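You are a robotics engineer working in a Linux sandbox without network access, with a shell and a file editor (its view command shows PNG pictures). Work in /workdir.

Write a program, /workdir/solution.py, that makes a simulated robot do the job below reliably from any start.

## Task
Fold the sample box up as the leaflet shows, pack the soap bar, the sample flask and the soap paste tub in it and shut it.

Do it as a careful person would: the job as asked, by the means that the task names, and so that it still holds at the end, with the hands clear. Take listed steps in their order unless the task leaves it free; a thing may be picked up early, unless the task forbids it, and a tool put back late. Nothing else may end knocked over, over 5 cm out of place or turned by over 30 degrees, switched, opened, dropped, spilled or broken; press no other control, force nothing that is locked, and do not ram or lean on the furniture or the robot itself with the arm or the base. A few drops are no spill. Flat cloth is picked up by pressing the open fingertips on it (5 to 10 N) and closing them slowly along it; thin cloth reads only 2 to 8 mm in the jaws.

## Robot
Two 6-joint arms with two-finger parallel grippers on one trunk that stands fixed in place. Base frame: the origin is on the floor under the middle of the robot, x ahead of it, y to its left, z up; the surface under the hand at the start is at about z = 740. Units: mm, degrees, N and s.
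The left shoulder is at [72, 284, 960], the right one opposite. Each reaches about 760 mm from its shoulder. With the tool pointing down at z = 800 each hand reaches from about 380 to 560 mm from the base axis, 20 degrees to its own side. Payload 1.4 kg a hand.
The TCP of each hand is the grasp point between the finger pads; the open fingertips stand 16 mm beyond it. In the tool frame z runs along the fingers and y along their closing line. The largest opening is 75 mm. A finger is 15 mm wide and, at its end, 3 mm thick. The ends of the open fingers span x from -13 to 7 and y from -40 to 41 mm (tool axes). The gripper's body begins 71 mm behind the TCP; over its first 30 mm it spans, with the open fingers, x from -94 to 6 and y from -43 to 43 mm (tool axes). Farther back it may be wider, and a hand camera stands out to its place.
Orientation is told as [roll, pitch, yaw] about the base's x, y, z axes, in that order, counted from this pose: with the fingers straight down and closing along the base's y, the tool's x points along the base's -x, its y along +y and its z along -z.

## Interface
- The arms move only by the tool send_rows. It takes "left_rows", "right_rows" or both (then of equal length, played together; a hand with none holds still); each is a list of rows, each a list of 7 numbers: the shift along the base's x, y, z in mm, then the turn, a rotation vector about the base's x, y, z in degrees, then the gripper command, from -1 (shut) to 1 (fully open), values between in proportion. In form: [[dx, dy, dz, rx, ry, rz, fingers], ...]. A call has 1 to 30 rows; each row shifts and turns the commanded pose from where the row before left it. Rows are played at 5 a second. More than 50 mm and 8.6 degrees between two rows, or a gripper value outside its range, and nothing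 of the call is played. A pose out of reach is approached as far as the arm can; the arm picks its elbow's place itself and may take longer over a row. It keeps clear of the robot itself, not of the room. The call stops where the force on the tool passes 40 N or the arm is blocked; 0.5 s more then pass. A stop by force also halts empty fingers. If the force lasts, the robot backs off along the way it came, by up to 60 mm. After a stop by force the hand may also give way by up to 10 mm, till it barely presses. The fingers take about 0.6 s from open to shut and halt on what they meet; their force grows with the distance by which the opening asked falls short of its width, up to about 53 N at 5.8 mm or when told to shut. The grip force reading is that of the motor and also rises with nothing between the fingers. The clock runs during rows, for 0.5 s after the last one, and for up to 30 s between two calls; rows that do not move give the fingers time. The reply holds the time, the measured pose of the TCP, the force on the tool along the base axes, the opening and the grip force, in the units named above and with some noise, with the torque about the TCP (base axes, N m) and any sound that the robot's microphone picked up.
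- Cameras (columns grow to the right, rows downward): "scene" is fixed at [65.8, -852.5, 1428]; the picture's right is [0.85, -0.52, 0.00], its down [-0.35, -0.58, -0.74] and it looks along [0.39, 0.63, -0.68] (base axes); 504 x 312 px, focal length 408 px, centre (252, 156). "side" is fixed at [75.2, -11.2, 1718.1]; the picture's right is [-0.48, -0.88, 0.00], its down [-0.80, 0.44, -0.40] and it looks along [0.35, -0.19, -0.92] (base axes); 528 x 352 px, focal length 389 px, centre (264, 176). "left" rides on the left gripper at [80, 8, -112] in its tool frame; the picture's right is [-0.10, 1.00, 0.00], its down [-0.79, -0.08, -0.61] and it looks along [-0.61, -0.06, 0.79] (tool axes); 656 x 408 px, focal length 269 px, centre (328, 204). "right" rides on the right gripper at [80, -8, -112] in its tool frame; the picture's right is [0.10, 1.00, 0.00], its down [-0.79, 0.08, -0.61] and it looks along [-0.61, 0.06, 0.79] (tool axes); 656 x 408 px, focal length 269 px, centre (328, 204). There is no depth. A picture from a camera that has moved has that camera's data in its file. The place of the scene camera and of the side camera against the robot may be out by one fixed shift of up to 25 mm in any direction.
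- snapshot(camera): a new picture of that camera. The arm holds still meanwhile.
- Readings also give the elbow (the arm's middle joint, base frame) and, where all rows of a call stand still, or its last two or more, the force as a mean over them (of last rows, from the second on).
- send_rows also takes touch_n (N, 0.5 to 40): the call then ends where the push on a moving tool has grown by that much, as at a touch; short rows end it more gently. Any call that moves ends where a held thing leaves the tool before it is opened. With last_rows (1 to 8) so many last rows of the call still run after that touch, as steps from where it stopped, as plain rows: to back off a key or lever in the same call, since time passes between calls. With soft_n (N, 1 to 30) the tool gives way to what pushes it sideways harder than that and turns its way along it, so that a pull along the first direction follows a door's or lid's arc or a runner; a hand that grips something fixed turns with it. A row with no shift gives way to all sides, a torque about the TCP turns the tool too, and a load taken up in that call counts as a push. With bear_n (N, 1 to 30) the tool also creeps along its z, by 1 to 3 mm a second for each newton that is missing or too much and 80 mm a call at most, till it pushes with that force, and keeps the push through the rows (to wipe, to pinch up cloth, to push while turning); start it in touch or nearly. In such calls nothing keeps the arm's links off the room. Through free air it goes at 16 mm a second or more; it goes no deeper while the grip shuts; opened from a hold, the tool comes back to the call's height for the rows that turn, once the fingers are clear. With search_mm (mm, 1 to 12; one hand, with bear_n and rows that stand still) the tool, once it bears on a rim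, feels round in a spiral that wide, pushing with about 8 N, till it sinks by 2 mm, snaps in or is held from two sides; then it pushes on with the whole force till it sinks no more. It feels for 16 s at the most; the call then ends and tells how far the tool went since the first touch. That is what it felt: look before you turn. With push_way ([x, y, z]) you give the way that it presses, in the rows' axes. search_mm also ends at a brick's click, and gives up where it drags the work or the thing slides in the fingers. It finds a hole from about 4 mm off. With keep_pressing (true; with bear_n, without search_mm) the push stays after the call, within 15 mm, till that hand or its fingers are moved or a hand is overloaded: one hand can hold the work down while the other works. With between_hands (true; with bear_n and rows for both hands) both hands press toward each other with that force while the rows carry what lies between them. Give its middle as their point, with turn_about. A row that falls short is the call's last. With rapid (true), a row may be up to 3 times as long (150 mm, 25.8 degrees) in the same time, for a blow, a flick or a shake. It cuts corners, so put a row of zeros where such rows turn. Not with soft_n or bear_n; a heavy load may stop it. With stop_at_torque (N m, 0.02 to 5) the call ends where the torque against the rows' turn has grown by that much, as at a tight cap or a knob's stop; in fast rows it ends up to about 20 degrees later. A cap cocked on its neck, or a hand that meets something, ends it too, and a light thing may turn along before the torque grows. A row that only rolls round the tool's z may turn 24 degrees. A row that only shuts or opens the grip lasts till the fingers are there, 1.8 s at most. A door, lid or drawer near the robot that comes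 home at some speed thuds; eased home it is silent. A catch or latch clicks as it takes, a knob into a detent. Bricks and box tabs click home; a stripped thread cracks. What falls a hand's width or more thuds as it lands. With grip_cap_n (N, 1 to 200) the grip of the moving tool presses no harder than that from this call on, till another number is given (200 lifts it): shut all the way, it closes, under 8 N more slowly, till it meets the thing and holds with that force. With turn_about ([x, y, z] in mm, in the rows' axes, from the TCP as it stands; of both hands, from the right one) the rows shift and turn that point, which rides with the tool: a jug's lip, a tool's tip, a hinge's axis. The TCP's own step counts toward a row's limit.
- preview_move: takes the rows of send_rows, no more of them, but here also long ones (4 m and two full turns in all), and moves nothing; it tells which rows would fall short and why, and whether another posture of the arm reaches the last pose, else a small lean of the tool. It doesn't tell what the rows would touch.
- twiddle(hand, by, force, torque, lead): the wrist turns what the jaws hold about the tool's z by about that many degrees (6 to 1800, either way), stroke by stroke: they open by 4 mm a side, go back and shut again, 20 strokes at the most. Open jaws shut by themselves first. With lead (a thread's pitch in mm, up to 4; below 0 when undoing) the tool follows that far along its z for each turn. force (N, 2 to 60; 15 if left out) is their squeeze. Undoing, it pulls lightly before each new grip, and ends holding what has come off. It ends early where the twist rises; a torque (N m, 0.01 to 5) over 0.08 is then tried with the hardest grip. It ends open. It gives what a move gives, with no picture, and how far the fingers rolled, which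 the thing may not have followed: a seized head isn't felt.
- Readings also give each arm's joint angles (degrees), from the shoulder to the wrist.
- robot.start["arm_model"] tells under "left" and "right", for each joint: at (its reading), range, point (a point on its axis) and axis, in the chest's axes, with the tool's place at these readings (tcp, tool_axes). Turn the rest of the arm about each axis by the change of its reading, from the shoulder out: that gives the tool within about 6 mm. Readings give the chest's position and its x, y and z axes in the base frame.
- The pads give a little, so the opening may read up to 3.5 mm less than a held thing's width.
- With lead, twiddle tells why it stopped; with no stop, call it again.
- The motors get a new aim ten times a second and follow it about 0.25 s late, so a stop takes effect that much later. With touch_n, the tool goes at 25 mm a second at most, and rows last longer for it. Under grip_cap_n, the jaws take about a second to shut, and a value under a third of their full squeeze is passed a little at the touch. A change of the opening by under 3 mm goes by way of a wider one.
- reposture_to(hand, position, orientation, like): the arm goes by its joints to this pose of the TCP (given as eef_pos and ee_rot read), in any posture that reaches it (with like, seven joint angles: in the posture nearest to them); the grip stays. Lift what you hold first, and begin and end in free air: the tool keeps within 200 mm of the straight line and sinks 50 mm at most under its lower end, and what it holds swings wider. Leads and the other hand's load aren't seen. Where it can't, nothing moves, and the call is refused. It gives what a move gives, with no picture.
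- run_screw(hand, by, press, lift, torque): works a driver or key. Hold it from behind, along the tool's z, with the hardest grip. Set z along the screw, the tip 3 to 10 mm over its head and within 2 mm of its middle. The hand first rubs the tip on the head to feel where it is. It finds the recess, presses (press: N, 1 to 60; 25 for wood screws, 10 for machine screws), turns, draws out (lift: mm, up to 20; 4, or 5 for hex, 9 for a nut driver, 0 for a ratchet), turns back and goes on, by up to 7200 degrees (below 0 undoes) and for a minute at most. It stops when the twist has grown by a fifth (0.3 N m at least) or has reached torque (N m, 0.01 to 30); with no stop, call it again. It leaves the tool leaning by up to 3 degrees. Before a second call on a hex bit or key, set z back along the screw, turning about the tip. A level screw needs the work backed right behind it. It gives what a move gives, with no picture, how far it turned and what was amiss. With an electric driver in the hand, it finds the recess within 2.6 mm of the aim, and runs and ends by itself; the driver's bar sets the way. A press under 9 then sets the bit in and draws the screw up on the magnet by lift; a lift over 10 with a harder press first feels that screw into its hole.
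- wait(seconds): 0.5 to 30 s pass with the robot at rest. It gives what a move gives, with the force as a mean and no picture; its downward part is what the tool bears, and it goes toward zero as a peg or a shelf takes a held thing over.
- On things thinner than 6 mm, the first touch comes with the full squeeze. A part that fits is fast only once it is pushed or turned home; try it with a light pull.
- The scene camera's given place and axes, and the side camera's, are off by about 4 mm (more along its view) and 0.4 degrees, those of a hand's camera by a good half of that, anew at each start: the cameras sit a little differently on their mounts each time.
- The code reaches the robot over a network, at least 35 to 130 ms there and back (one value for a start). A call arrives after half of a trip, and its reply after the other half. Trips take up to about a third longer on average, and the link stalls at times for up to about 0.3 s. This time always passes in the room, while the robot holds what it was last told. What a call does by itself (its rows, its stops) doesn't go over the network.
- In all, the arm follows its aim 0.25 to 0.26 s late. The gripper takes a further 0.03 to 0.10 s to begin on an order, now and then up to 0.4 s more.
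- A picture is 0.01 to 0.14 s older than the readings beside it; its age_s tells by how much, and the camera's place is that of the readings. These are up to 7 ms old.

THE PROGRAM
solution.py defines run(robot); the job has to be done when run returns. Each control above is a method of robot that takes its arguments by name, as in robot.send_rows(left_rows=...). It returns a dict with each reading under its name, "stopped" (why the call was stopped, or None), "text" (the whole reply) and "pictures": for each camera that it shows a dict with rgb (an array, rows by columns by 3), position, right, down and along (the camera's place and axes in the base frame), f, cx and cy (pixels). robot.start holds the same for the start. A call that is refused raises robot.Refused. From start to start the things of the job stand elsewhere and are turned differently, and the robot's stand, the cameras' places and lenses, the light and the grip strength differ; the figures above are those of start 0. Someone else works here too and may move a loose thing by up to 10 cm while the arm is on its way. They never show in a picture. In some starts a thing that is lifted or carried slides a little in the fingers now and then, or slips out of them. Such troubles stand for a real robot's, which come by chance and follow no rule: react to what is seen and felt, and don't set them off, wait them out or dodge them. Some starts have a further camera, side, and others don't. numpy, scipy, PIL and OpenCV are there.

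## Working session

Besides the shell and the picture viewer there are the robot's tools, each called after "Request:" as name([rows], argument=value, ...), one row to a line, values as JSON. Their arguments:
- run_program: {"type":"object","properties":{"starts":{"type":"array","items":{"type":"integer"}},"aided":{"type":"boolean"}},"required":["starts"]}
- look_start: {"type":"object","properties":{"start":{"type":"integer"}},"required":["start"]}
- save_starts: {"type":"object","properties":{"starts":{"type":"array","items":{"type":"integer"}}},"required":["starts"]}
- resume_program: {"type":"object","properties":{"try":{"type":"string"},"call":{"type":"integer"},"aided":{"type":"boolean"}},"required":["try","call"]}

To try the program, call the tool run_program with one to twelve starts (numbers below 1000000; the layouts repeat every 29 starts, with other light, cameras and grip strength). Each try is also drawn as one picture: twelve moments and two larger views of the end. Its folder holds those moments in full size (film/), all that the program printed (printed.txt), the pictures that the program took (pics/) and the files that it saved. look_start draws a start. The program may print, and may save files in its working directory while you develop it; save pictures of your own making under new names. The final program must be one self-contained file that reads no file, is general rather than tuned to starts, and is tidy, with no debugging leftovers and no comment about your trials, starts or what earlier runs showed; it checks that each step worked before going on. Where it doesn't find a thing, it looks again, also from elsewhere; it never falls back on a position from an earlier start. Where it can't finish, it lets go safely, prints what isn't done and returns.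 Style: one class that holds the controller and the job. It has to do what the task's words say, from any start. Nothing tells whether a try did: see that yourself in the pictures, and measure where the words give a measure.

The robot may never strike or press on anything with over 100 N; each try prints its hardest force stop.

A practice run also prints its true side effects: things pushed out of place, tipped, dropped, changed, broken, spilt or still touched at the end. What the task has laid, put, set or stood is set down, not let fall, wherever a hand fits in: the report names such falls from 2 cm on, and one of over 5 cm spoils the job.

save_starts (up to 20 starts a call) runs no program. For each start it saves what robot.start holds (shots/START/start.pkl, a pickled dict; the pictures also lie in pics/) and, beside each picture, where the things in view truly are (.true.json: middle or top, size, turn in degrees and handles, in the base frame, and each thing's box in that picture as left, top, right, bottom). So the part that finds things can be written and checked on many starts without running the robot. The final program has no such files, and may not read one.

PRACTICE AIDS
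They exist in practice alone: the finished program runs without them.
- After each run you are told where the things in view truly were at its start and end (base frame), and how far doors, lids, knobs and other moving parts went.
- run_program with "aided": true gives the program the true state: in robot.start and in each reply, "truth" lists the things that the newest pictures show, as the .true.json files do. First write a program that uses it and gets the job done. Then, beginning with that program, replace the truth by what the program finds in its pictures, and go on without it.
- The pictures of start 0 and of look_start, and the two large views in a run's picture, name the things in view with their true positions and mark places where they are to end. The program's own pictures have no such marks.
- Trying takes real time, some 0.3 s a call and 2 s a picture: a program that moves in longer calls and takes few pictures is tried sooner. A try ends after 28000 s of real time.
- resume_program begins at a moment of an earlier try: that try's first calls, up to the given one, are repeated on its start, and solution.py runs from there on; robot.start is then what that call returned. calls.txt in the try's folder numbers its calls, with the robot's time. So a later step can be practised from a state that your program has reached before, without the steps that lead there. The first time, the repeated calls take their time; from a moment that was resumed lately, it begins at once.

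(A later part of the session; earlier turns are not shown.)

```bash
cd /workdir; cat src/48_lid.py src/60_job.py; wc -l src/*
```

```text
    def lid_sweep(self):
        return np.concatenate([self.card_points(LID[1:], {"back wall": angle}) for angle in np.linspace(self.angles["back wall"], 90, 9)[1:]])

    def open_stroke(self):
        """Jaws on a wing that take the lid up and half way back; the wing pivots between the pads as far as the hand lags."""
        angles, crease = np.array([0, 0, 16, 32, 48, 67, 48, 32, 32]), self.crease("back wall")
        poses = crease @ turn(EX, angles - self.angles["back wall"]) @ inverse(crease) @ shift(0, 0, np.r_[30, np.zeros(7), 40])
        grips, costs = (np.concatenate(part) for part in zip(*(self.pinch_grips(name, (-15, 15)) for name in WINGS)))
        lags = np.array([[0], [0.3], [0.6]])
        pivots = shift(0, 0, -10) @ turn(EY, (-lags * np.sign(grips[:, 0, 1]))[..., None] * angles) @ shift(0, 0, 10)
        grips, costs = np.concatenate(grips[:, None] @ pivots), np.concatenate(costs / 2 + lags)
        blocks = self.loose_blocks(self.box, (*WINGS, *SAMPLES), -9)
        clear = ((clearance(hand_balls(self.box @ grips, 30), blocks) > 5) & (grips[..., 2, 2] < -0.72)).all(1)
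        return make_stroke([np.eye(4)], [0], (grips[clear], costs[clear]), [(pose, 30, FREE) for pose in poses], LID, sweep=self.lid_sweep())

    def raise_lid(self, way):
        self.approach(way, way.keys[0], 30)
        self.go(way, np.eye(4), speed=40)
        self.grip(way.hand, 0, grip_cap_n=16)
        self.check_card(way.hand)
        self.go(way, *way.keys[2:6], push=1.8 * EZ)
        self.note(self.robot.wait(seconds=10))
        self.go(way, *way.keys[6:8])
        self.grip(way.hand, 30, grip_cap_n=200)
        self.go(way, way.keys[8])
        self.angles["back wall"] = 22

    @staticmethod
    def lid_key(angle, sprung):
        """A key with the shut fingers behind the lid, which stands at an angle to the table.

        A lid that has sprung open is met near its crease, so that the back wall comes up with it.
        """
        wall = min(angle, np.interp(angle, (100, 157), (50, 90)) if sprung else 90)
        inset = np.interp(angle, (90, 140, 157), (135, 100, 75) if sprung else (40, 60, 75))
        lid = turn(EX, wall) @ shift(0, 49, 0) @ turn(EX, angle - wall)
        tip = carry(lid, (0, 153, -3.5)) - carry(turn(EX, max(70, angle)), inset * EY)
        push = carry(turn(EX, np.interp(angle, (20, 60, 100, 160), (70, 70, 100, 170))), np.interp(angle, (60, 135), (1.5, 2.2)) * EZ)
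        return shift(*tip[:2], max(tip[2], 4)) @ turn(EX, -35), 0, push

    def lid_keys(self):
        """The keys that push the lid up and over, and those that take it on down once the other hand has left the box."""
        _, y, z = self.edge("lid")
        first = min(np.degrees(np.arctan2(z, y - 81.5)) - 2, 75)
        return [[self.lid_key(angle, self.angles["lid"] > 25) for angle in angles] for angles in (np.linspace(first, 126, 49), range(127, 158))]

    @staticmethod
    def tuck_key(lid, flap, force=0, width=WIDE_FORK):
        """A key with one fingertip on the flap and the other on the lid."""
        edge = shift(0, 0, 49) @ turn(EX, lid) @ shift(0, 152.9, 0)
        front = carry(edge @ turn(EX, flap), (0, 27, -CARD / 2))
        tilt = lid - 180 + np.degrees(np.arcsin((carry(inverse(edge), front)[2] + CARD / 2) / width))
        return shift(*front) @ turn(EX, tilt) @ shift(0, width / 2, 0), width, (0, force, -1.5)

    def soap_key(self):
        return shift(22 * np.sign(self.lying("soap bar")[0, 3]), -106, 23.5) @ turn(EX, 33)

    def shut_stroke(self):
        lean, yaw = grid(range(-30, 31, 15), range(0, 181, 30))
        grips = turn(EY, lean) @ turn(EZ, yaw) @ DOWN, (lean / 30) ** 2
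        up, down = self.lid_keys()
        keys = [(shift(0, 30, 10) @ up[0][0], 0, FREE), *up[::16], down[-1],
                (shift(0, 30, 80) @ turn(EX, -25), 0, FREE), (shift(0, 8, 2) @ turn(EX, -25), 0, -HOLD * EZ)]
        return make_stroke([self.crease("back wall")], [0], grips, keys, LID + EARS[2:], sweep=self.lid_sweep())

    def tuck_stroke(self):
        keys = [(shift(0, 0, 45) @ self.soap_key(), 0, FREE), (self.soap_key(), 0, -14 * EZ),
                (shift(0, -10, 25) @ self.tuck_key(157, 60, 0, FORK)[0], FORK, FREE), self.tuck_key(157, 60, 0, FORK),
                self.tuck_key(170, TUCK, 6, FORK), self.tuck_key(157, 55), self.tuck_key(160, TUCK, 8),
                (shift(0, -146 + FORK / 2, 52), FORK, -8 * EZ), (shift(0, -146 + FORK / 2, 85), FORK, FREE)]
        return make_stroke([self.crease("back wall")], [0], jaw_grips(), keys, LID + FRONT + tuple(SAMPLES), 4)

    def lower_lid(self, way, fork):
        """Pushes the lid over while the other hand holds the box down, and lets that hand take it over."""
        up, down = self.lid_keys()
        self.approach(fork, shift(0, 0, 45) @ self.soap_key(), 0)
        self.press(fork, self.soap_key(), 14)
        self.come_to(way, shift(0, 30, 10) @ up[0][0], 0)
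        self.go(way, up[0][0])
        self.follow(way, up)
        self.go(fork)
        self.go(fork, shift(0, -30, 45) @ self.soap_key())
        before = self.box_state()
        self.angles.update({"back wall": 90, "lid": 36})
        self.travel(fork.hand, REST)
        if np.diff(agreement([self.look("scene")], np.array([self.box_state(), before]), 8)) > 60:
            raise InterruptedError("the lid did not come up")
        self.follow(way, down)
        self.settle(way.hand, 2.5)
        first = self.tuck_key(157, self.angles["lid flap"], 0, FORK)[0]
        self.angles["lid"] = 67
        self.come_to(fork, shift(0, -10, 25) @ first, FORK)
        self.go(fork, shift(0, 0, 12) @ first)
        self.settle(fork.hand, 2)
        self.go(fork, first, push=-1.5 * EZ, speed=20)
        self.go(way, shift(0, 15, 15) @ down[-1][0])

    def back_up_box(self, way):
        """Stands the shut fingers on the mat behind the back wall; gives how far the box can still go back."""
        stand = turn(EX, -25)
        stand = shift(0, 2.5 - tip_corner(stand @ way.grip, -EY)[1], -CARD / 2 - tip_corner(stand @ way.grip, -EZ)[2]) @ stand
        self.go(way, shift(0, 15, 80) @ stand, shift(0, 6, 20) @ stand)
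        self.press(way, stand, HOLD)
        return np.clip(tip_corner(self.reached(way) @ way.grip, -EY)[1] - CARD / 2, 0, 6)

    def tuck_flap(self, fork):
        """Bends the flap in with the flat of a finger and leads it past the front wall.

        Where the flap lands on the wall, the hand comes back and bends it harder; where the finger slides along it, less hard.
        """
        force = np.clip(0.15 * (TUCK - self.angles["lid flap"]), 3, 7.5)
        for _ in range(4):
            keys = [self.tuck_key(*part) for part in np.linspace((157, self.angles["lid flap"], 0), (160, TUCK, force), 24)]
            self.follow(fork, keys)
            _, give, rise = (self.reached(fork) - keys[-1][0])[:3, 3]
            slid, landed = give > 18, False
            for lids in np.split(np.linspace(160, 170, 21), 3):
                if not slid:
                    keys += (lower := [self.tuck_key(lid, TUCK, force) for lid in lids])
                    self.follow(fork, [(shift(0, 0, -rise) @ key, width, push - 1.6 * EZ) for key, width, push in lower])
                    _, inward, over = (self.reached(fork) - keys[-1][0])[:3, 3]
                    slid, landed = inward > give + 6, over > 4.5
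            if not slid and not landed:
                return True
            self.follow(fork, keys[::-1])
            force += -1.5 if slid else 1.5
        return False

    def shut_lid(self, way):
        fork, widths = way.hold, np.linspace(FORK, WIDE_FORK, 8)
        self.lower_lid(way, fork)
        fork.base = fork.base @ shift(0, self.back_up_box(way), 0)
        self.follow(fork, [self.tuck_key(157, self.angles["lid flap"], 0, width) for width in widths])
        if self.tuck_flap(fork):
            self.follow(fork, [self.tuck_key(170, TUCK, width / 10, width) for width in widths[::-1]])
            self.go(fork, shift(0, -158 + FORK / 2, 57), push=-2 * EZ, speed=15)
            for force in range(2, 14):
                self.go(fork, shift(0, -152 + FORK / 2, 52), push=-force * EZ, speed=15)
                if not 49.5 < carry(self.reached(fork), FORK / 2 * EY)[2] < 80:
                    break
            self.note(self.robot.wait(seconds=20))
            self.angles.update({"back wall": 88, "lid": 92, "lid flap": 88})
        self.go(fork)
        self.go(fork, shift(0, 0, 33) @ self.reached(fork), speed=30)
        self.go(way)
        self.go(way, shift(0, 25, 70) @ self.reached(way))

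    # ---- the job

    def better_place(self, stroke, hold, limit, least):
        """A route to where a stroke costs under a limit, or else the least, with that cost."""
        best = None
        for count, route in enumerate(self.box_routes()):
            way = self.plan(stroke, route[-1], hold, least)
            if way and self.carry_way(route[-1], []):
                least, best = way.cost, route
            if best and least < limit + count / 200:
                break
        return best, least

    def prepare(self, stroke, hold=None, limit=2.5):
        """The way to do a stroke, after the box has been slid to where that goes well."""
        way = self.plan(stroke, self.box, hold)
        for _ in range(3):
            if way and way.cost < limit + 0.7 or not self.can_slide():
                break
            route, least = self.better_place(stroke, hold, limit, way.cost - 0.7 if way else 99)
            if not route:
                break
            self.move_box(route)
            way, limit = self.plan(stroke, self.box, hold), max(limit, least)
        if not way:
            raise InterruptedError("no arm can get at it")
        return way

    def in_way(self, route):
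        """The samples that the box would meet on a route."""
        points = carry(np.array(route), self.card_points()).reshape(-1, 3)
        return [name for name, pose in self.items.items()
                if not self.is_inside(name) and block_distance(points, sample_block(name, pose)).min() < 4]

    def move_box(self, route):
        for name in self.in_way(route):
            self.pack(name, route)
            self.withdraw()
        self.slide_box(route)

    def can_slide(self):
        return max(self.angles[name] for name in SIDES) > 40

    def fold_panel(self, name):
        angle = 102 if name == "lid flap" else 140
        while angle > 90 and not self.can_slide() and not self.plan(self.lift_stroke(name, angle - 90), self.box):
            angle -= 10
        way = self.prepare(self.lift_stroke(name, angle - 90))
        if self.angles[name] < 19:
            self.lift(name, way)
        else:
            self.straddle(name, way)
        self.pinch_up(name, way, angle)

    def fold_wing(self, name):
        self.overbent[name] = self.overbent.get(name, 148) + 5
        self.flatten(name, self.prepare(self.lift_stroke(name, 50)), self.overbent[name])

    def fold_ear(self, name):
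        start, hold = max(self.angles[name], 0), hold_stroke((-45, 35, 105, 180, 250), STEADY)
        for end in (150, 125, 105, 85, 65):
            way = self.plan(self.ear_stroke(name, start, end), self.box, hold, 5.3)
            if way and (end == 150 or rest_angle(end) > start + 20):
                break
        else:
            end = 150 if start > 20 else 85
            way = self.prepare(self.ear_stroke(name, start, end), hold, 3.8)
        self.hold_down(way.hold, STEADY)
        self.twist_ear(name, way, start, end)

    def crease_front(self, name):
        way = self.prepare(self.lift_stroke(name, 0, 40), limit=1.8)
        self.lift(name, way)
        self.creased = True
        self.go(way, lift_pose(0, 56, 40), width=60)

    def fold_front(self):
        way = self.prepare(self.roll_stroke(), hold_stroke(), 4.5)
        self.hold_down(way.hold)
        self.roll_front(way)
        self.lock_front(way)

    def fold_back(self):
        way = self.prepare(self.open_stroke(), hold_stroke((-40, 0)), 3.5)
        self.hold_down(way.hold)
        self.raise_lid(way)

    def pack(self, name, route=()):
        self.find_sample(name)
        if self.is_packed(name):
            return
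        for margin in (10, -3, -20):
            self.room = furniture(self.table, margin)
            way = self.plan_transfer(name, route)
            aside = not route and (not way or way.cost > 7) and self.roomier_place(name)
            self.room = furniture(self.table, 10)
            if aside:
                return self.move_box(aside)
            if way:
                return self.transfer(name, way)
        self.fallen.discard(name)
        raise InterruptedError("no arm can get at it")

    def shut_box(self):
        self.shut_lid(self.prepare(self.shut_stroke(), self.tuck_stroke(), 4))

    def open_steps(self):
        """The steps that are not yet done, in their order, each as its words, its action and the panels that it moves."""
        angles = self.angles
        lid_flat, lid_shut = self.edge("lid")[2] < 32, angles["back wall"] + angles["lid"] > 172
        steps = [(angles[name] < 76, f"fold the {name} up", partial(self.fold_panel, name), [name]) for name in SIDES]
        steps += [(angles[name] < 80 and lid_flat, f"fold the {name} in", partial(self.fold_ear, name), [name]) for name in EARS]
        steps += [(not self.locked and self.edge("inner wall")[2] < (6 if self.creased else 16), "crease the inner wall",
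                   partial(self.crease_front, "inner wall"), FRONT[:3]), (not self.locked, "roll the front wall over", self.fold_front, FRONT)]
        for name in WINGS:
            steps += [(lid_flat and angles[name] < 72, f"fold the {name} up", partial(self.fold_panel, name), [name]),
                      (lid_flat and (angles[name] < 90 or name not in self.overbent), f"fold the {name} in", partial(self.fold_wing, name), [name])]
        steps += [(lid_flat and angles["lid flap"] < 42, "fold the lid flap in", partial(self.fold_panel, "lid flap"), ["lid flap"]),
                  (lid_flat, "fold the back wall up", self.fold_back, LID[:2])]
        for name in sorted(SAMPLES, key=lambda name: self.failures[f"pack the {name}"]):
            steps.append((not lid_shut and not self.is_packed(name), f"pack the {name}", partial(self.pack, name), FRONT[:1]))
        steps.append((not lid_shut, "shut the lid", self.shut_box, LID[:3]))
        steps = [step for needed, *step in steps if needed]
        if not self.can_slide():
            ways = [self.plan(self.lift_stroke(name, 50), self.box) or self.plan(self.lift_stroke(name, 0), self.box) for name in SIDES]
            if ways[1] and (not ways[0] or ways[1].cost < ways[0].cost):
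                steps[:2] = steps[1::-1]
        return steps

    def withdraw(self):
        """Lets go and takes both hands away."""
        for hand, arm in self.arms.items():
            if arm.push.any():
                self.move(hand)
            if self.reading[hand + "_width"] > arm.width + 1.5:
                self.grip(hand, self.reading[hand + "_width"] + 14, grip_cap_n=200)
        for hand in sorted(HANDS, key=lambda hand: -self.aim(hand)[2, 3]):
            height = self.aim(hand)[2, 3] - TABLE
            if height < 30:
                self.move(hand, self.aim(hand) @ shift(0, 0, height - 40))
            self.travel(hand, REST)

    def work(self):
        self.survey()
        self.observe()
        tries = Counter()
        while steps := self.open_steps():
            words, action, focus = steps[0]
            if tries[words] > 8:
                print("Not done:", "; ".join(step[0] for step in steps))
                return
            self.variant = tries[words]
            tries[words] += 1
            self.attempt(words, action, focus)
        print("The box is folded, packed and shut.")

    def attempt(self, words, action, focus):
        try:
            action()
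        except (InterruptedError, self.robot.Refused) as trouble:
            print(f"Could not {words}: {trouble}")
            self.failures[words] += 1
        self.withdraw()
        self.observe(focus)

   318 src/00_head.py
    67 src/03_vision.py
   180 src/04_box.py
    54 src/04s_samples.py
   120 src/05_strokes.py
     3 src/08_class.py
   165 src/10_motion.py
   222 src/20_calib.py
   121 src/25_track.py
   126 src/30_plan.py
   209 src/40_fold.py
    80 src/45_front.py
   109 src/47_pack.py
   147 src/48_lid.py
   165 src/60_job.py
     4 src/90_run.py
  2090 total
```

```bash
cd /workdir; W=200 dev/st 095_start42 26 | grep -v 'sure' | tail -60; cat runs/095_start42/agree.txt | tail -12; ls runs/095_start42 | head -30
```

```text
981  R[-22 -24 25] e[-4.9 0.5 -1.] F[0 -1 8] w0.0 g37
982  R[-22 -24 25] e[-5.4 0.2 -1.5] F[0 0 11] w0.0 g37
983  R[-22 -24 25] e[-6. 0.9 -2.3] F[2 -1 14] w0.0 g37
984  R[-22 -24 25] e[-6.2 0.6 -2.6] F[-1 0 15] w0.0 g37
985  R[-22 -24 25] e[-6. 0.2 -2.8] F[0 0 16] w0.0 g37
986  L[0 281 58] e[-4.6 -3.5 1.3] F[1 1 2] w0.1 g39
987  L[0 251 48] e[-4.9 -3. 3.1] F[0 3 1] w0.1 g38 lid=0
989  L[0 26 132] e[-1.8 -4.8 4.7] F[-2 4 2] w0.1 g39 bw=91 lid=36
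990  R[-22 -24 25] e[-5.7 2.6 -1.] F[0 -2 4] w0.0 g37
991  R[-22 -54 70] e[-3.8 2.1 -0.7] F[0 0 -3] w0.0 g37 lid=37
992  R[-71 -345 306] e[-1.2 2.3 -0.8] F[0 1 -3] w0.0 g37 Lbe=90 Rbe=90
995  L[0 11 84] e[-2.1 -1.4 2.4] F[1 1 4] w0.1 g38 lid=64
996  L[0 11 84] e[-1.9 -1.4 0.6] F[-1 -1 5] w0.1 g38 lid=65
997  R[0 -68 122] e[0.9 4.1 -0.3] F[1 0 2] w46.4 g0
998  R[0 -58 109] e[-0.8 2. -1.8] F[1 -1 2] w46.4 g0
999  R[0 -58 109] e[-3. 0.2 -1.6] F[2 2 -1] w46.4 g0
1000  R[0 -58 109] e[-1.7 0.3 -1.5] F[4 2 -1] w46.4 g0
1001  R[0 -58 109] e[1.3 0.8 0.7] F[4 2 1] w46.4 g0
1002  R[0 -58 97] e[-1. -1.9 -1.3] F[-1 0 2] w46.4 g0 lid=67 wt=86
1003  L[0 26 99] e[1.9 -3.1 6.2] F[3 -3 -2] w0.1 g39
1004  L[0 96 23] e[-5.8 -0.3 3.9] F[1 2 2] w0.1 g39
1005  L[0 90 9] e[-1. -0.6 3.4] F[-2 3 2] w0.1 g39 lid=68 tub(382 -12 753 y-42 t0)
1006  L[0 90 9] e[2.4 -0.6 0.9] F[1 0 4] w0.1 g38
1007  L[0 90 3] e[-3.5 4.2 -1.7] F[-1 0 5] w0.1 g39
1008  L[0 90 3] e[-3.7 5.5 -2.7] F[-2 1 12] w0.1 g38
1009  L[0 90 3] e[-4.5 6.5 -3.8] F[-1 1 16] w0.1 g38
1010  L[0 90 3] e[-5.4 7.1 -4.4] F[0 0 17] w0.1 g38
1011  L[0 90 3] e[-6.3 8.1 -5.1] F[-2 0 18] w0.1 g39
1012  L[0 90 3] e[-7.4 8.3 -6.1] F[-2 2 22] w0.1 g39
1013  R[0 -37 91] e[-0.8 -1.7 -1.5] F[-5 -4 1] w74.2 g0 Lbe=89 Lw=94 Rbe=89 bw=85 flap=61 lid=73
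1014  R[0 -21 77] e[1.3 7.4 3.2] F[-5 -11 2] w74.8 g3 ask(328 53 753 y6 t0) bar(300 -11 754 y-171 t0) box(332 11 741 y6 t0) flap=113 lid=75 tub(382 -7 753 y-41 t0)
1015  R[0 -22 68] e[0.2 6.5 0.1] F[4 -1 1] w74.6 g4 Rw=95 bar(300 -10 754 y-171 t0) bw=86 flap=111 lid=78
1016  R[0 -23 61] e[-0. 6.6 0.5] F[4 -2 1] w74.7 g3 Lw=93 lid=81
1017  R[0 -24 54] e[-0.1 6.5 0.2] F[4 -2 1] w74.6 g3 bw=87 lid=85
1018  R[0 -39 60] e[1.8 13.7 5.] F[4 2 0] w46.2 g2 ask(328 53 753 y7 t0) bar(301 -10 754 y-170 t0) box(333 11 741 y7 t0) bw=86 flap=126 lid=79 tub(383 -6 753 y-41 t0)
1019  R[0 -47 58] e[1. 19.6 20.3] F[-3 -5 9] w49.1 g16 flap=119 lid=76
1020  R[0 -41 53] e[1.8 13.7 23.9] F[-4 -8 12] w49.4 g17 box(333 12 741 y7 t0) flap=118
1021  R[0 -41 53] e[1.9 13.6 23.5] F[-3 -8 12] w49.2 g18 ask(329 54 753 y7 t0) lid=77
1022  R[0 -41 53] e[1.7 13.3 23.] F[-3 -8 13] w49.8 g19
1023  R[0 -41 53] e[1.8 13.1 22.8] F[-2 -6 14] w49.8 g19 flap=117 tub(383 -6 753 y-40 t0)
1024  R[0 -41 53] e[1.8 13.1 22.6] F[-1 -7 16] w49.9 g19 bar(302 -10 754 y-170 t0) tub(383 -5 753 y-40 t0)
1025  R[0 -41 53] e[1.8 12.3 21.] F[-3 -8 15] w50.2 g22 box(333 12 742 y7 t0) flap=115 lid=78 tub(383 -5 754 y-40 t0)
1026  R[0 -41 53] e[1.8 12.3 19.7] F[-5 -9 17] w50.5 g24 Rw=94 ask(329 54 754 y7 t1) bar(302 -10 755 y-170 t1) box(333 12 742 y7 t1) flap=113 lid=79 tub(383 -5 755 y-40 t1)
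1027  R[0 -41 53] e[1.6 12. 17.] F[-3 -9 15] w51.0 g26 ask(329 54 755 y7 t2) bar(302 -9 758 y-170 t2) box(333 12 745 y7 t2) flap=111 lid=82 tub(383 -5 757 y-40 t2)
1028  R[0 -41 53] e[1.9 11.7 15.6] F[-1 -7 16] w51.0 g26 flap=110 lid=83 tub(383 -5 758 y-40 t2)
1029  R[0 -41 53] e[1.8 11.9 15.4] F[-2 -7 16] w51.0 g27 ask(329 54 755 y7 t3) bar(302 -9 758 y-170 t3) box(334 12 745 y7 t3) tub(383 -5 758 y-40 t3)
1030  R[0 -41 53] e[1.9 12. 15.2] F[-2 -6 18] w51.0 g27 bar(302 -9 759 y-170 t3) tub(383 -5 759 y-40 t3)
1031  R[0 -41 53] e[1.6 12.2 12.5] F[-2 -7 18] w51.6 g29 ask(329 55 756 y7 t4) bar(302 -9 762 y-170 t4) box(334 12 748 y7 t4) bw=87 flap=109 lid=86 tub(383 -4 761 y-40 t4)
1033  R[0 -41 53] e[2.8 15.1 11.7] F[-2 -4 9] w50.4 g22 ask(329 56 760 y7 t10) bar(302 -6 771 y-170 t10) box(334 13 756 y7 t10) lid=91 tub(384 -1 771 y-40 t10)
1034  R[3 -26 98] e[-2.6 -7.4 -1.1] F[0 -1 -2] w46.2 g1 Lw=92 ask(328 55 753 y7 t0) bar(301 -9 754 y-170 t0) box(333 11 741 y6 t0) bw=85 flap=85 lid=72 tub(382 -5 753 y-41 t0)
1035  L[0 90 3] e[-5.1 4. -2.6] F[-3 5 8] w0.1 g38
1036  L[-5 119 70] e[4.4 -3.9 6.8] F[-2 -2 -2] w0.1 g39 ask(329 55 753 y6 t0) bar(301 -9 754 y-171 t0) box(333 12 741 y6 t0) lid=71
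1037  R[-71 -345 306] e[-0.3 1.1 3.3] F[2 0 2] w46.1 g0 Rbe=88 bw=50 flap=70 lid=55 tub(383 -5 753 y-41 t0)
1038  L[-15 338 312] e[-4.1 -1.1 6.9] F[-1 -1 -3] w0.1 g38
1040  R[-15 19 207] e[-2.5 -1.2 -1.1] F[-3 -3 -1] w75.1 g0
1042  R[-69 -342 306] e[-0.2 3.8 0.2] F[2 0 2] w75.1 g0
1043  L[23 -3 208] e[-2.4 -2.6 3.9] F[0 0 2] w74.9 g0
1045  L[-21 341 312] e[1.1 -2.7 5.] F[2 -1 2] w74.9 g0
 vis obs 11s [-0.6 3.3 -0.] bw=60(50) flap=81(70) bar[13. -8. -3.] tub[-2. 5. 22.]
MARK 26 call 1045
[160.2  28.7]
[153.4  65.6]
agree.txt
calls.txt
film
film.png
log.txt
moves.pk
pics
printed.txt
solution.py
state_1.pkl
state_10.pkl
state_11.pkl
state_12.pkl
state_13.pkl
state_14.pkl
state_15.pkl
state_16.pkl
state_17.pkl
state_18.pkl
state_19.pkl
state_2.pkl
state_20.pkl
state_21.pkl
state_22.pkl
state_23.pkl
state_24.pkl
state_25.pkl
state_26.pkl
state_27.pkl
state_28.pkl
```

```bash
cd /workdir; W=200 dev/st 095_start54 27 | grep -v 'sure' | tail -50
```

```text
1089  R[0 90 9] e[-1.9 -0.5 3.3] F[4 3 2] w0.0 g44 box(349 159 741 y-173 t0)
1090  R[0 90 9] e[-1.8 -0.2 -0.7] F[0 2 2] w0.0 g44
1091  R[0 90 3] e[-0.4 1. -0.1] F[1 3 8] w0.0 g44
1092  R[0 90 3] e[-0.5 1.8 -1.9] F[-3 2 13] w0.0 g44
1093  R[0 90 3] e[-0.1 2.2 -2.9] F[-1 1 16] w0.0 g45
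1094  R[0 90 3] e[0.1 2.4 -3.4] F[-1 3 20] w0.0 g44
1095  R[0 90 3] e[0.2 2.7 -4.1] F[-1 1 22] w0.0 g44
1096  R[0 90 3] e[1. 3.3 -4.9] F[-2 1 24] w0.0 g45
1097  L[0 -39 92] e[0.8 -1.7 -0.2] F[3 -4 0] w74.3 g0 ask(353 114 753 y7 t0) box(349 158 741 y-173 t0) bw=88 flap=62 lid=69
1098  L[0 -22 78] e[-2.2 7.5 1.9] F[5 -9 2] w74.8 g3 Lbe=89 Rbe=89 bar(374 182 754 y-172 t0) bw=85 flap=114 lid=74
1099  L[0 -24 70] e[-2. 11.2 2.8] F[-2 -2 2] w74.9 g2 Lw=96 bar(375 182 754 y-173 t0) box(350 158 741 y-173 t0) flap=117 lid=75
1100  L[0 -25 63] e[-2.6 13.7 3.6] F[-3 0 2] w74.8 g2 flap=120 lid=76 tub(303 177 753 y101 t0)
1102  L[0 -39 92] e[-5.9 22. 5.6] F[3 1 2] w74.3 g4 Lbe=90 Rbe=90 ask(349 128 753 y7 t0) bar(372 197 754 y-173 t0) box(346 175 741 y-174 t0) bw=91 flap=112 lid=42 tub(300 192 753 y101 t0)
1106  R[-1 92 2] e[0.6 0.3 -1.5] F[2 0 8] w0.0 g44 bw=85 flap=114 lid=52
1107  R[-1 92 2] e[0.8 0.2 -2.3] F[-1 0 11] w0.0 g44 bw=84
1108  R[-1 92 2] e[1.3 0.1 -2.7] F[-2 0 14] w0.0 g44
1109  R[-1 92 2] e[1.6 0.5 -3.2] F[1 0 16] w0.0 g45
1110  R[-1 92 2] e[0.2 1.1 -3.1] F[1 0 18] w0.0 g43
1110  L[-6 -13 95] e[-0.2 0.3 0.2] F[-1 1 -1] w73.6 g2
1111  L[0 -24 54] e[-8.4 27.3 14.3] F[-3 0 6] w74.6 g5 Lw=95 Rw=91 ask(350 128 753 y7 t0) box(346 174 741 y-174 t0) bw=83 flap=139 lid=63 tub(300 192 753 y101 t0)
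1115  R[-1 92 3] e[-0.1 0.9 -1.8] F[0 0 7] w0.0 g45
1116  R[-1 92 3] e[-0. 1. -2.1] F[-1 -1 11] w0.0 g45
1117  R[-1 92 3] e[-0.1 1.7 -2.9] F[0 -1 14] w0.0 g45
1118  R[-1 92 3] e[0.7 1.4 -3.8] F[0 0 17] w0.0 g45
1119  R[-1 92 3] e[0.6 1.7 -4.2] F[0 0 18] w0.0 g45
1119  L[-7 2 77] e[-0.1 0. 0.1] F[1 -1 0] w73.8 g2
1120  L[0 -22 78] e[-4.2 20.2 4.5] F[4 -5 4] w73.9 g2 ask(345 135 753 y7 t0) bar(368 204 754 y-173 t0) box(342 181 741 y-174 t0) bw=77 flap=126 lid=58 tub(296 199 753 y100 t0)
1121  L[0 -39 92] e[-1. 17.1 1.5] F[3 0 0] w74.0 g3 Lbe=90 Ls=89 Rbe=90 ask(341 142 753 y6 t0) bar(364 212 754 y-174 t0) box(338 190 741 y-174 t0) bw=89 flap=121 lid=40 tub(292 207 753 y100 t0)
1122  L[0 -22 78] e[-1.7 14.6 6.9] F[3 -6 6] w74.0 g3 Lbe=89 Rbe=88 bw=76 flap=125 lid=58
1123  L[0 -24 65] e[-3.1 12.5 16.] F[0 -1 11] w74.0 g2 Lbe=91 Lw=94 Rbe=90 bar(364 211 754 y-174 t0) bw=77 lid=59
1124  L[0 -25 58] e[-3.4 9.8 18.6] F[-1 -1 13] w73.9 g2 Lbe=94 Ls=90 Lw=93 Rbe=93 Rw=92 ask(342 142 753 y6 t0) bw=79 lid=60
1125  L[0 -25 52] e[-2.8 8.5 19.6] F[1 -4 17] w74.3 g4 Lbe=95 Lw=92 Rbe=94 bar(365 211 754 y-174 t0) box(338 189 741 y-174 t0) bw=81 lid=61 tub(292 206 753 y100 t0)
1129  R[0 91 2] e[-0. 1.2 -2.1] F[0 -1 7] w0.0 g44
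1130  R[0 91 2] e[-0.3 1.3 -1.9] F[-2 -1 11] w0.0 g44
1131  R[0 91 2] e[-0. 1.4 -2.6] F[-2 0 13] w0.0 g44
1132  R[0 91 2] e[-0.5 2.1 -3.2] F[0 0 16] w0.0 g44
1133  R[0 91 2] e[-0.3 2.2 -3.6] F[-1 -1 18] w0.0 g44
1133  L[-5 -14 77] e[-0.1 0.1 0.1] F[-1 0 1] w74.0 g1
1134  L[-5 -14 77] e[-0.1 0.1 0.1] F[1 0 1] w74.0 g1
1135  L[-5 -14 110] e[-0.8 -0. -0.2] F[0 0 -2] w73.9 g0 Rbe=88 box(339 187 741 y-174 t0) bw=71 flap=78 lid=54
1136  R[0 91 2] e[-0.1 -0. -0.] F[-2 0 1] w0.0 g44
1137  R[0 116 72] e[2.2 0.3 -1.9] F[-3 -2 0] w0.0 g45
1138  L[30 -190 310] e[2.5 -0.2 2.1] F[-1 2 -3] w73.4 g0 Rs=90 ask(343 139 753 y7 t0) bar(366 209 754 y-174 t0) box(340 187 741 y-174 t0) bw=48 lid=42
1139  R[120 493 307] e[-0.7 -2.7 2.3] F[-1 0 2] w0.0 g44 let(437 405 873 y-46 t0)
1141  L[15 48 207] e[-1.4 -1.5 -2.5] F[0 -1 2] w73.4 g0
1143  L[30 -168 310] e[0.8 0.6 0.5] F[0 1 -4] w73.4 g0
1144  L[11 -17 181] e[0.4 0.1 -0.1] F[0 -1 2] w73.4 g0
1146  L[30 -168 310] e[1.5 -0. 0.6] F[0 1 -2] w73.4 g0
 vis obs 10s [-0.7 3.4 -0.6] bw=54(48)
MARK 27 call 1146
```

```bash
cd /workdir; cat dev/tuck.py; cat dev/st; grep -n "FORK\|TUCK" src/00_head.py; grep -n "lid flap\|\"lid\"\|wing" src/00_head.py; cat src/10_motion.py
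```

```text
import sys,glob,re
for d in sorted(sum((glob.glob(f'/workdir/runs/{r}*') for r in sys.argv[1:]),[])):
    L=open(d+'/log.txt').read().split('\n');st={};inshut=False;n=0
    for i,l in enumerate(L):
        for k,v in re.findall(r' (bw|lid|flap|Lw|Rw)=(-?\d+)(?!\()',l): st[k]=v
        if l.startswith('== STEP'): inshut='shut' in l;n=0
        if inshut and ' way ' in l: way=l.split()[1][0]+l[l.find(' z ['):l.find(' x [')+7]
        m=re.search(r'([LR]) aim\[ *-?[01] +(-\d+) +(\d+)\] e(\[.*?\]) F(\[.*?\]) w(7[345])\S* g(\d+)',l)
        if inshut and m and int(m[3])<100:
            if n==0: print('\n',d[-11:],' '.join(way.split()),'W',st['Lw'],st['Rw'],end=' ')
            n+=1;e=[round(float(x)) for x in m[4].strip('[]').split()];F=m[5].strip('[]').split()
            if n<5: print('|',m[2],m[3],'e',*e[1:],'F',*F[1:],'g',m[7],'b%s l%s f%s'%(st['bw'],st['lid'],st['flap']),end=' ')
#!/bin/bash
# dev/st run_start step [last] : log of one step
awk -v a="$2" -v b="${3:-$2}" '$0~"^== STEP "a" "{f=1} f{print} $0~"^MARK "b" "{exit}' /workdir/runs/$1/log.txt | sed "s/  */ /g;s/\[ /[/g;s/ \]/]/g;s/ aim//" | grep -vE "look|^cpu" | awk '/^[0-9]+ [0-9.]+ /{$2=""}{print}'| cut -c1-${W:-150}
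27:FORK, WIDE_FORK = 46.0, 74.0
28:TUCK = 110.0
62:    "lid": ("back wall", (0, 130.5), 90, 87, 152.9), "lid flap": ("lid", (0, 283.4), 90, 80, 40.1),
63:    "left lid wing": ("lid", (-87, 207), 180, 69, 39), "right lid wing": ("lid", (87, 207), 0, 69, 39)}
64:SIDES, EARS, WINGS = (tuple(name for name in PANELS if kind in name) for kind in ("side", "ear", "wing"))
66:LID = ("back wall", "lid", "lid flap", "left lid wing", "right lid wing")
174:    swing = np.arcsin(np.clip(local[..., 1, 2], -1, 1))
181:    rest = turn(EZ, -np.degrees(swing)) @ turn(EY, -np.degrees(pitch)) @ local
183:                                np.pi / 2 + side * swing, -side * np.arctan2(rest[..., 2, 1], rest[..., 1, 1])], -1))
    def __init__(self, robot):
        self.robot = robot
        self.reading = robot.start
        self.box = None
        self.sightings = []
        self.angles = dict.fromkeys(PANELS, 0.0)
        self.room = []
        self.items = {}
        self.overbent = {}
        self.clicks = 0
        self.creased = self.locked = False
        self.handled, self.fallen = set(), set()
        self.whites = {}
        self.scene_shift = np.zeros(3)
        self.variant = 0
        self.failures = Counter()
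        self.arms = {}
        for hand in HANDS:
            side = SIGN[hand]
            right = unit((-0.0975 * side, 0.9952, 0))
            down = unit(np.cross((-0.6091, -0.0597 * side, 0.7908), right))
            q = self.read_joints(hand)
            self.arms[hand] = SimpleNamespace(
                sent=self.read_pose(hand), aim=q, width=self.reading[hand + "_width"], way=np.zeros(6),
                trim=np.zeros(6), push=np.zeros(6), last=q, play=np.zeros(6), error=np.zeros(22), stand=np.eye(4), load=np.zeros((0, 3)), misses=[],
                mount=frame(np.c_[right, down, np.cross(right, down)], (79.6, 7.8 * side, -112.1 - TIP)))

    # ---- the arms

    def read_pose(self, hand):
        rotation = Rotation.from_euler("xyz", self.reading[hand + "_ee_rot"], degrees=True).as_matrix()
        return frame(rotation, self.reading[hand + "_eef_pos"]) @ DOWN

    def read_joints(self, hand):
        return joints_for(hand, self.read_pose(hand) @ shift(0, 0, TIP))

    @staticmethod
    def error_terms(hand, q, play):
        """How an arm's zero errors, give under weight and play enter its true joint angles."""
        load = weight_torque(hand, q) - (0, 9, 5, 0, 0, 0)
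        return np.c_[np.eye(6), np.diag(load)[:, 1:5], -np.diag(play)]

    def true_joints(self, hand):
        arm, q = self.arms[hand], self.read_joints(hand)
        return q + self.error_terms(hand, q, arm.play) @ arm.error[:16]

    def tip(self, hand):
        """Where the fingertips truly are."""
        return self.pose_at(hand, self.true_joints(hand))

    def aim(self, hand):
        """Where the fingertips were last sent."""
        return self.pose_at(hand, self.arms[hand].aim)

    def pose_at(self, hand, q):
        return self.arms[hand].stand @ forward(hand, q)

    def joints(self, hand, pose):
        return joints_for(hand, inverse(self.arms[hand].stand) @ pose)

    def row(self, hand, q, width, push):
        """The row that brings the true joints to q, leading each joint by its friction."""
        arm = self.arms[hand]
        arm.way = np.clip(arm.way + (q - arm.aim) / 0.2, -1, 1)
        arm.trim = arm.trim * np.exp(-np.abs(q - arm.aim) / 3)
        arm.aim, arm.width, arm.push = q, width, push
        weight = weight_torque(hand, q)
        lead = lead_for(hand, q, push[:3], push[3:])[0] + (FRICTION + LOAD_FRICTION * weight) * arm.way - SAG * weight + arm.trim
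        motor = q - self.error_terms(hand, q - arm.error[:6], arm.way) @ arm.error[:16] + lead
        motor = np.clip(motor, JOINT_RANGE[:, 0] + (1, 1, 18, 1, 1, 1), JOINT_RANGE[:, 1] - 1)
        pose = forward(hand, motor) @ shift(0, 0, -TIP)
        step = gap(arm.sent, pose)
        step /= max(1, np.linalg.norm(step[:3]) / 49.5, np.linalg.norm(step[3:]) / 8.5)
        arm.sent = nudge(arm.sent, step)
        return [*map(float, step), float(np.clip(width / 37.5 - 1, -1, 1))]

    def play(self, tracks, **options):
        """Plays lists of (joints, opening), one entry a row, for one hand or both together."""
        count = max(map(len, tracks.values()))
        for first in range(0, count, 30):
            rows = {hand + "_rows": [self.row(hand, *track[min(i, len(track) - 1)])
                                     for i in range(first, min(first + 30, count))]
                    for hand, track in tracks.items()}
            self.note(self.robot.send_rows(**rows, **options))
            if self.reading["stopped"] or "hand out of reach" in self.reading["text"]:
                self.recover(tracks)
                return False
        return True

    def recover(self, halted):
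        """Gives both arms a known command again after a stop; a hand that held still presses on as before."""
        for hand, arm in self.arms.items():
            arm.sent = self.read_pose(hand)
            try:
                self.note(self.robot.reposture_to(hand=hand, position=list(self.reading[hand + "_eef_pos"]),
                                                  orientation=list(self.reading[hand + "_ee_rot"])))
            except self.robot.Refused:
                pass
        for hand, arm in self.arms.items():
            push, arm.push = arm.push, np.zeros(6)
            arm.aim, arm.way = self.true_joints(hand), np.zeros(6)
            if hand not in halted and push[:3].any():
                self.bear(hand, push[:3])

    def note(self, reading):
        self.reading = reading
        self.clicks += sum(line.count("click") for line in reading["text"].splitlines() if "heard" in line)
        for hand, arm in self.arms.items():
            q = self.read_joints(hand)
            moved = np.abs(q - arm.last) > 0.15
            arm.play = np.clip(arm.play + moved * (q - arm.last) / 0.2, -1, 1)
            arm.last = np.where(moved, q, arm.last)

    def track(self, hand, poses, width=None, speed=60, push=(0, 0, 0), at=FREE):
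        """Rows along straight lines through fingertip poses, at a speed in mm a second.

        The push (N, at a place in the tool's axes) builds up evenly on the way.
        """
        arm = self.arms[hand]
        width, push = arm.width if width is None else width, np.r_[push, at]
        poses = [self.aim(hand), *poses]
        steps = [gap(a, b) for a, b in zip(poses, poses[1:])]
        times = np.cumsum([0] + [max(np.linalg.norm(s[:3]) * 5 / speed, np.linalg.norm(s[3:]) / min(6, speed / 8), 1e-3)
                                 for s in steps])
        count = np.ceil(max(times[-1], np.linalg.norm((push - arm.push)[:3]) / 4))
        rows = []
        for part in np.arange(1, count + 1) / count:
            i = min(np.searchsorted(times, part * times[-1]) - 1, len(steps) - 1)
            pose = nudge(poses[i], steps[i] * (part * times[-1] - times[i]) / (times[i + 1] - times[i]))
            rows.append((self.joints(hand, pose), width, arm.push + part * (push - arm.push)))
        return rows

    def move(self, hand, *poses, width=None, speed=60, push=(0, 0, 0), at=FREE, **options):
        return self.play({hand: self.track(hand, poses or [self.aim(hand)], width, speed, push, at)}, **options)

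    def bear(self, hand, push, at=FREE):
        """Builds a push up on the spot by short steps, or a gentler one where so long a lead counts as a blocked arm."""
        push = push * lead_for(hand, self.arms[hand].aim, push, at)[1]
        return any(all(self.move(hand, push=part * most * push, at=at) for part in (0.45, 0.65, 0.78, 0.9, 1)) for most in (1, 0.75))

    def swing(self, hand, stops, width):
        """Takes an arm through sets of joint angles by turning all joints evenly."""
        arm, rows = self.arms[hand], []
        for start, end in zip([arm.aim, *stops], stops):
            fine = forward(hand, np.linspace(start, end, 6))
            steps = np.array([gap(a, b) for a, b in zip(fine, fine[1:])])
            count = 5 * max(np.linalg.norm(steps[:, :3], axis=1).max() / 32, np.linalg.norm(steps[:, 3:], axis=1).max() / 7.5)
            rows += [*np.linspace(start, end, int(count) + 2)[1:], end]
        return self.play({hand: [(q, width, np.zeros(6)) for q in rows]})

    def grip(self, hand, width, **options):
        self.play({hand: [(self.arms[hand].aim, width, self.arms[hand].push)]}, **options)

    def settle(self, hand, within=1.0, tries=3):
        """Trims the command, in free air, till the fingertips rest on their aim."""
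        arm = self.arms[hand]
        for _ in range(tries):
            if np.linalg.norm(gap(self.tip(hand), self.aim(hand))[:3]) < within:
                break
            miss = arm.aim - self.true_joints(hand)
            back = miss * np.sign(arm.way) < -0.1
            arm.trim = np.where(back, -0.15 * np.sign(miss), np.clip(arm.trim + 0.8 * miss, -3, 3))
            arm.way = np.where(np.abs(miss) > 0.1, np.sign(miss), arm.way)
            self.play({hand: [(arm.aim, arm.width, arm.push)] * 2})
```

```bash
cd /workdir; for s in 32:23 38:24 41:26 41:27 43:22 45:23 50:21 62:21 54:28 54:29 54:30 58:28 58:29; do echo "== $s"; W=400 dev/st 095_start${s%:*} ${s#*:} | sed -E 's/ (ask|bar|tub|let)\([^)]*\)//g; s/ [LR]be=[0-9]+//g' | awk '/w7[34]\.[0-9] g[01]( |$)/ && !f && seen {f=1} /\[0 90 3\]|\[0 9[0-9] [0-9]\]/{seen=1} f{print; n++} n>9{exit}'; done
```

```text
== 32:23
== 38:24
== 41:26
== 41:27
== 43:22
== 45:23
== 50:21
== 62:21
== 54:28
1181  L[0 -34 88] e[2.8 -1.8 -1.4] F[3 -3 0] w74.3 g0 bw=85 lid=73
1182  L[0 -23 78] e[-0.1 7.7 -0.2] F[1 -4 3] w74.4 g1 box(341 184 741 y-174 t0) flap=115
1183  L[0 -24 72] e[0.3 9.5 -0.7] F[-2 -1 2] w74.4 g1 flap=117 lid=75
1184  L[0 -25 65] e[-0.1 8.5 0.2] F[-1 0 2] w74.4 g1 bw=86 lid=78
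1185  L[0 -26 59] e[-0.2 8.5 0.4] F[1 -1 4] w74.4 g0 lid=81
1186 stop in row 8 (left hand): the held thing left the tool; the commanded pose is now the measured one w48.8 g1 w0.0 g45 box(342 184 741 y-175 t0) flap=127 lid=78
1189  R[-5 92 2] e[0.4 0.7 -1.9] F[-2 -1 8] w0.0 g44 flap=132
1190  R[-5 92 2] e[0.4 1. -2.3] F[0 0 11] w0.0 g44 flap=131
1191  R[-5 92 2] e[0.6 1. -2.7] F[-1 -1 14] w0.0 g44
1192  R[-5 92 2] e[0.8 1.4 -3.2] F[-2 -1 15] w0.0 g45
== 54:29
1256  L[0 -34 88] e[3. -2. -2.] F[3 -2 0] w73.8 g0 flap=79 lid=73
1257  L[0 -23 78] e[1.4 4.7 -0.3] F[1 -4 3] w74.1 g1 box(344 181 741 y-175 t0) flap=112 lid=75
1258  L[0 -25 72] e[1.1 6.9 -0.3] F[-3 0 2] w74.1 g1 bw=86 flap=114 lid=76
1259  L[0 -26 66] e[1.1 5.7 -0.5] F[-1 -1 2] w74.1 g1 lid=79
1260  L[0 -26 59] e[1. 6.7 -0.4] F[-1 -2 4] w74.1 g1 lid=82
1261  L[0 -42 61] e[-0.3 15.7 6.1] F[-2 0 3] w44.0 g2 box(345 181 741 y-176 t0) flap=131 lid=78
1262  L[0 -50 59] e[1.9 23.1 17.6] F[3 -8 16] w49.3 g20 box(345 181 745 y-176 t3) flap=125 lid=77
1263  L[0 -44 54] e[0.3 23.3 21.5] F[4 -9 18] w49.4 g22 Rw=90 box(346 180 759 y-176 t13) bw=87 flap=124 lid=86
1264  L[0 -44 54] e[0.2 23.3 21.4] F[3 -8 18] w49.4 g22
1265  L[0 -44 54] e[0.3 23.4 21.3] F[2 -8 20] w49.4 g22
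== 54:30
1325  L[0 -33 88] e[3.6 -1.9 -2.4] F[3 -3 0] w73.8 g0 box(346 181 741 y-176 t0)
1326  L[0 -22 78] e[2. 4.7 -1.1] F[0 -3 3] w74.4 g2 box(347 177 741 y-176 t0) flap=111 lid=75
1327  L[0 -24 73] e[2.3 4.5 -1.8] F[-2 0 1] w73.8 g1 bw=86 lid=78
1328  L[0 -25 66] e[2.2 4.2 -1.7] F[-2 0 1] w73.8 g1 flap=112 lid=80
1329  L[0 -25 60] e[1.9 4.6 -2.9] F[0 -2 4] w73.8 g1 bw=87 lid=84
1330  L[0 -41 61] e[0.2 14.6 4.8] F[0 1 3] w43.8 g2 box(348 177 741 y-176 t0) bw=86 flap=130 lid=78
1331  L[0 -49 59] e[1.1 21.5 16.4] F[3 -7 15] w49.4 g20 box(348 177 746 y-177 t3) flap=123
1332  L[0 -43 54] e[-0.4 21.5 19.4] F[3 -7 17] w49.8 g22 box(349 176 759 y-177 t13) bw=87 lid=88
1333  L[0 -43 54] e[-0.4 21.6 19.] F[4 -10 17] w49.8 g23 box(349 176 760 y-177 t13)
1334  L[0 -43 54] e[-0.5 21.6 18.9] F[3 -9 19] w49.8 g22
== 58:28
== 58:29
1161  L[0 -36 89] e[-3.1 -1.6 1.2] F[4 -6 1] w74.0 g0 box(366 -15 741 y-162 t0) bw=85
1162  L[0 -24 78] e[-4.3 10. 4.1] F[3 -8 2] w74.4 g2 box(368 -18 741 y-162 t0) flap=116 lid=73
1163  L[0 -25 68] e[-2.5 9.9 1.5] F[-4 2 2] w74.3 g2 lid=75
1164  L[0 -26 61] e[-3. 9.6 2.1] F[-3 2 2] w74.3 g1 bw=86 lid=78
1165  L[0 -27 54] e[-3.1 9.4 2.] F[-3 2 1] w74.2 g1 lid=82
1166  L[0 -43 61] e[-7.1 21.5 11.7] F[-3 3 0] w43.2 g2 box(369 -18 741 y-163 t0) bw=88 flap=134 lid=71
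1167  L[0 -51 59] e[-6.4 26. 25.3] F[2 -5 9] w47.7 g11 bw=85 flap=128
1168  L[0 -45 54] e[-6. 20.8 31.7] F[3 -6 10] w47.5 g11 lid=70
1170  L[0 -45 54] e[-5.6 21.1 32.1] F[3 -6 10] w47.7 g12
1171  L[-6 -24 119] e[0.3 -2.3 2.] F[0 -1 -2] w45.6 g0 box(368 -17 741 y-163 t0) bw=82 flap=93 lid=60
```

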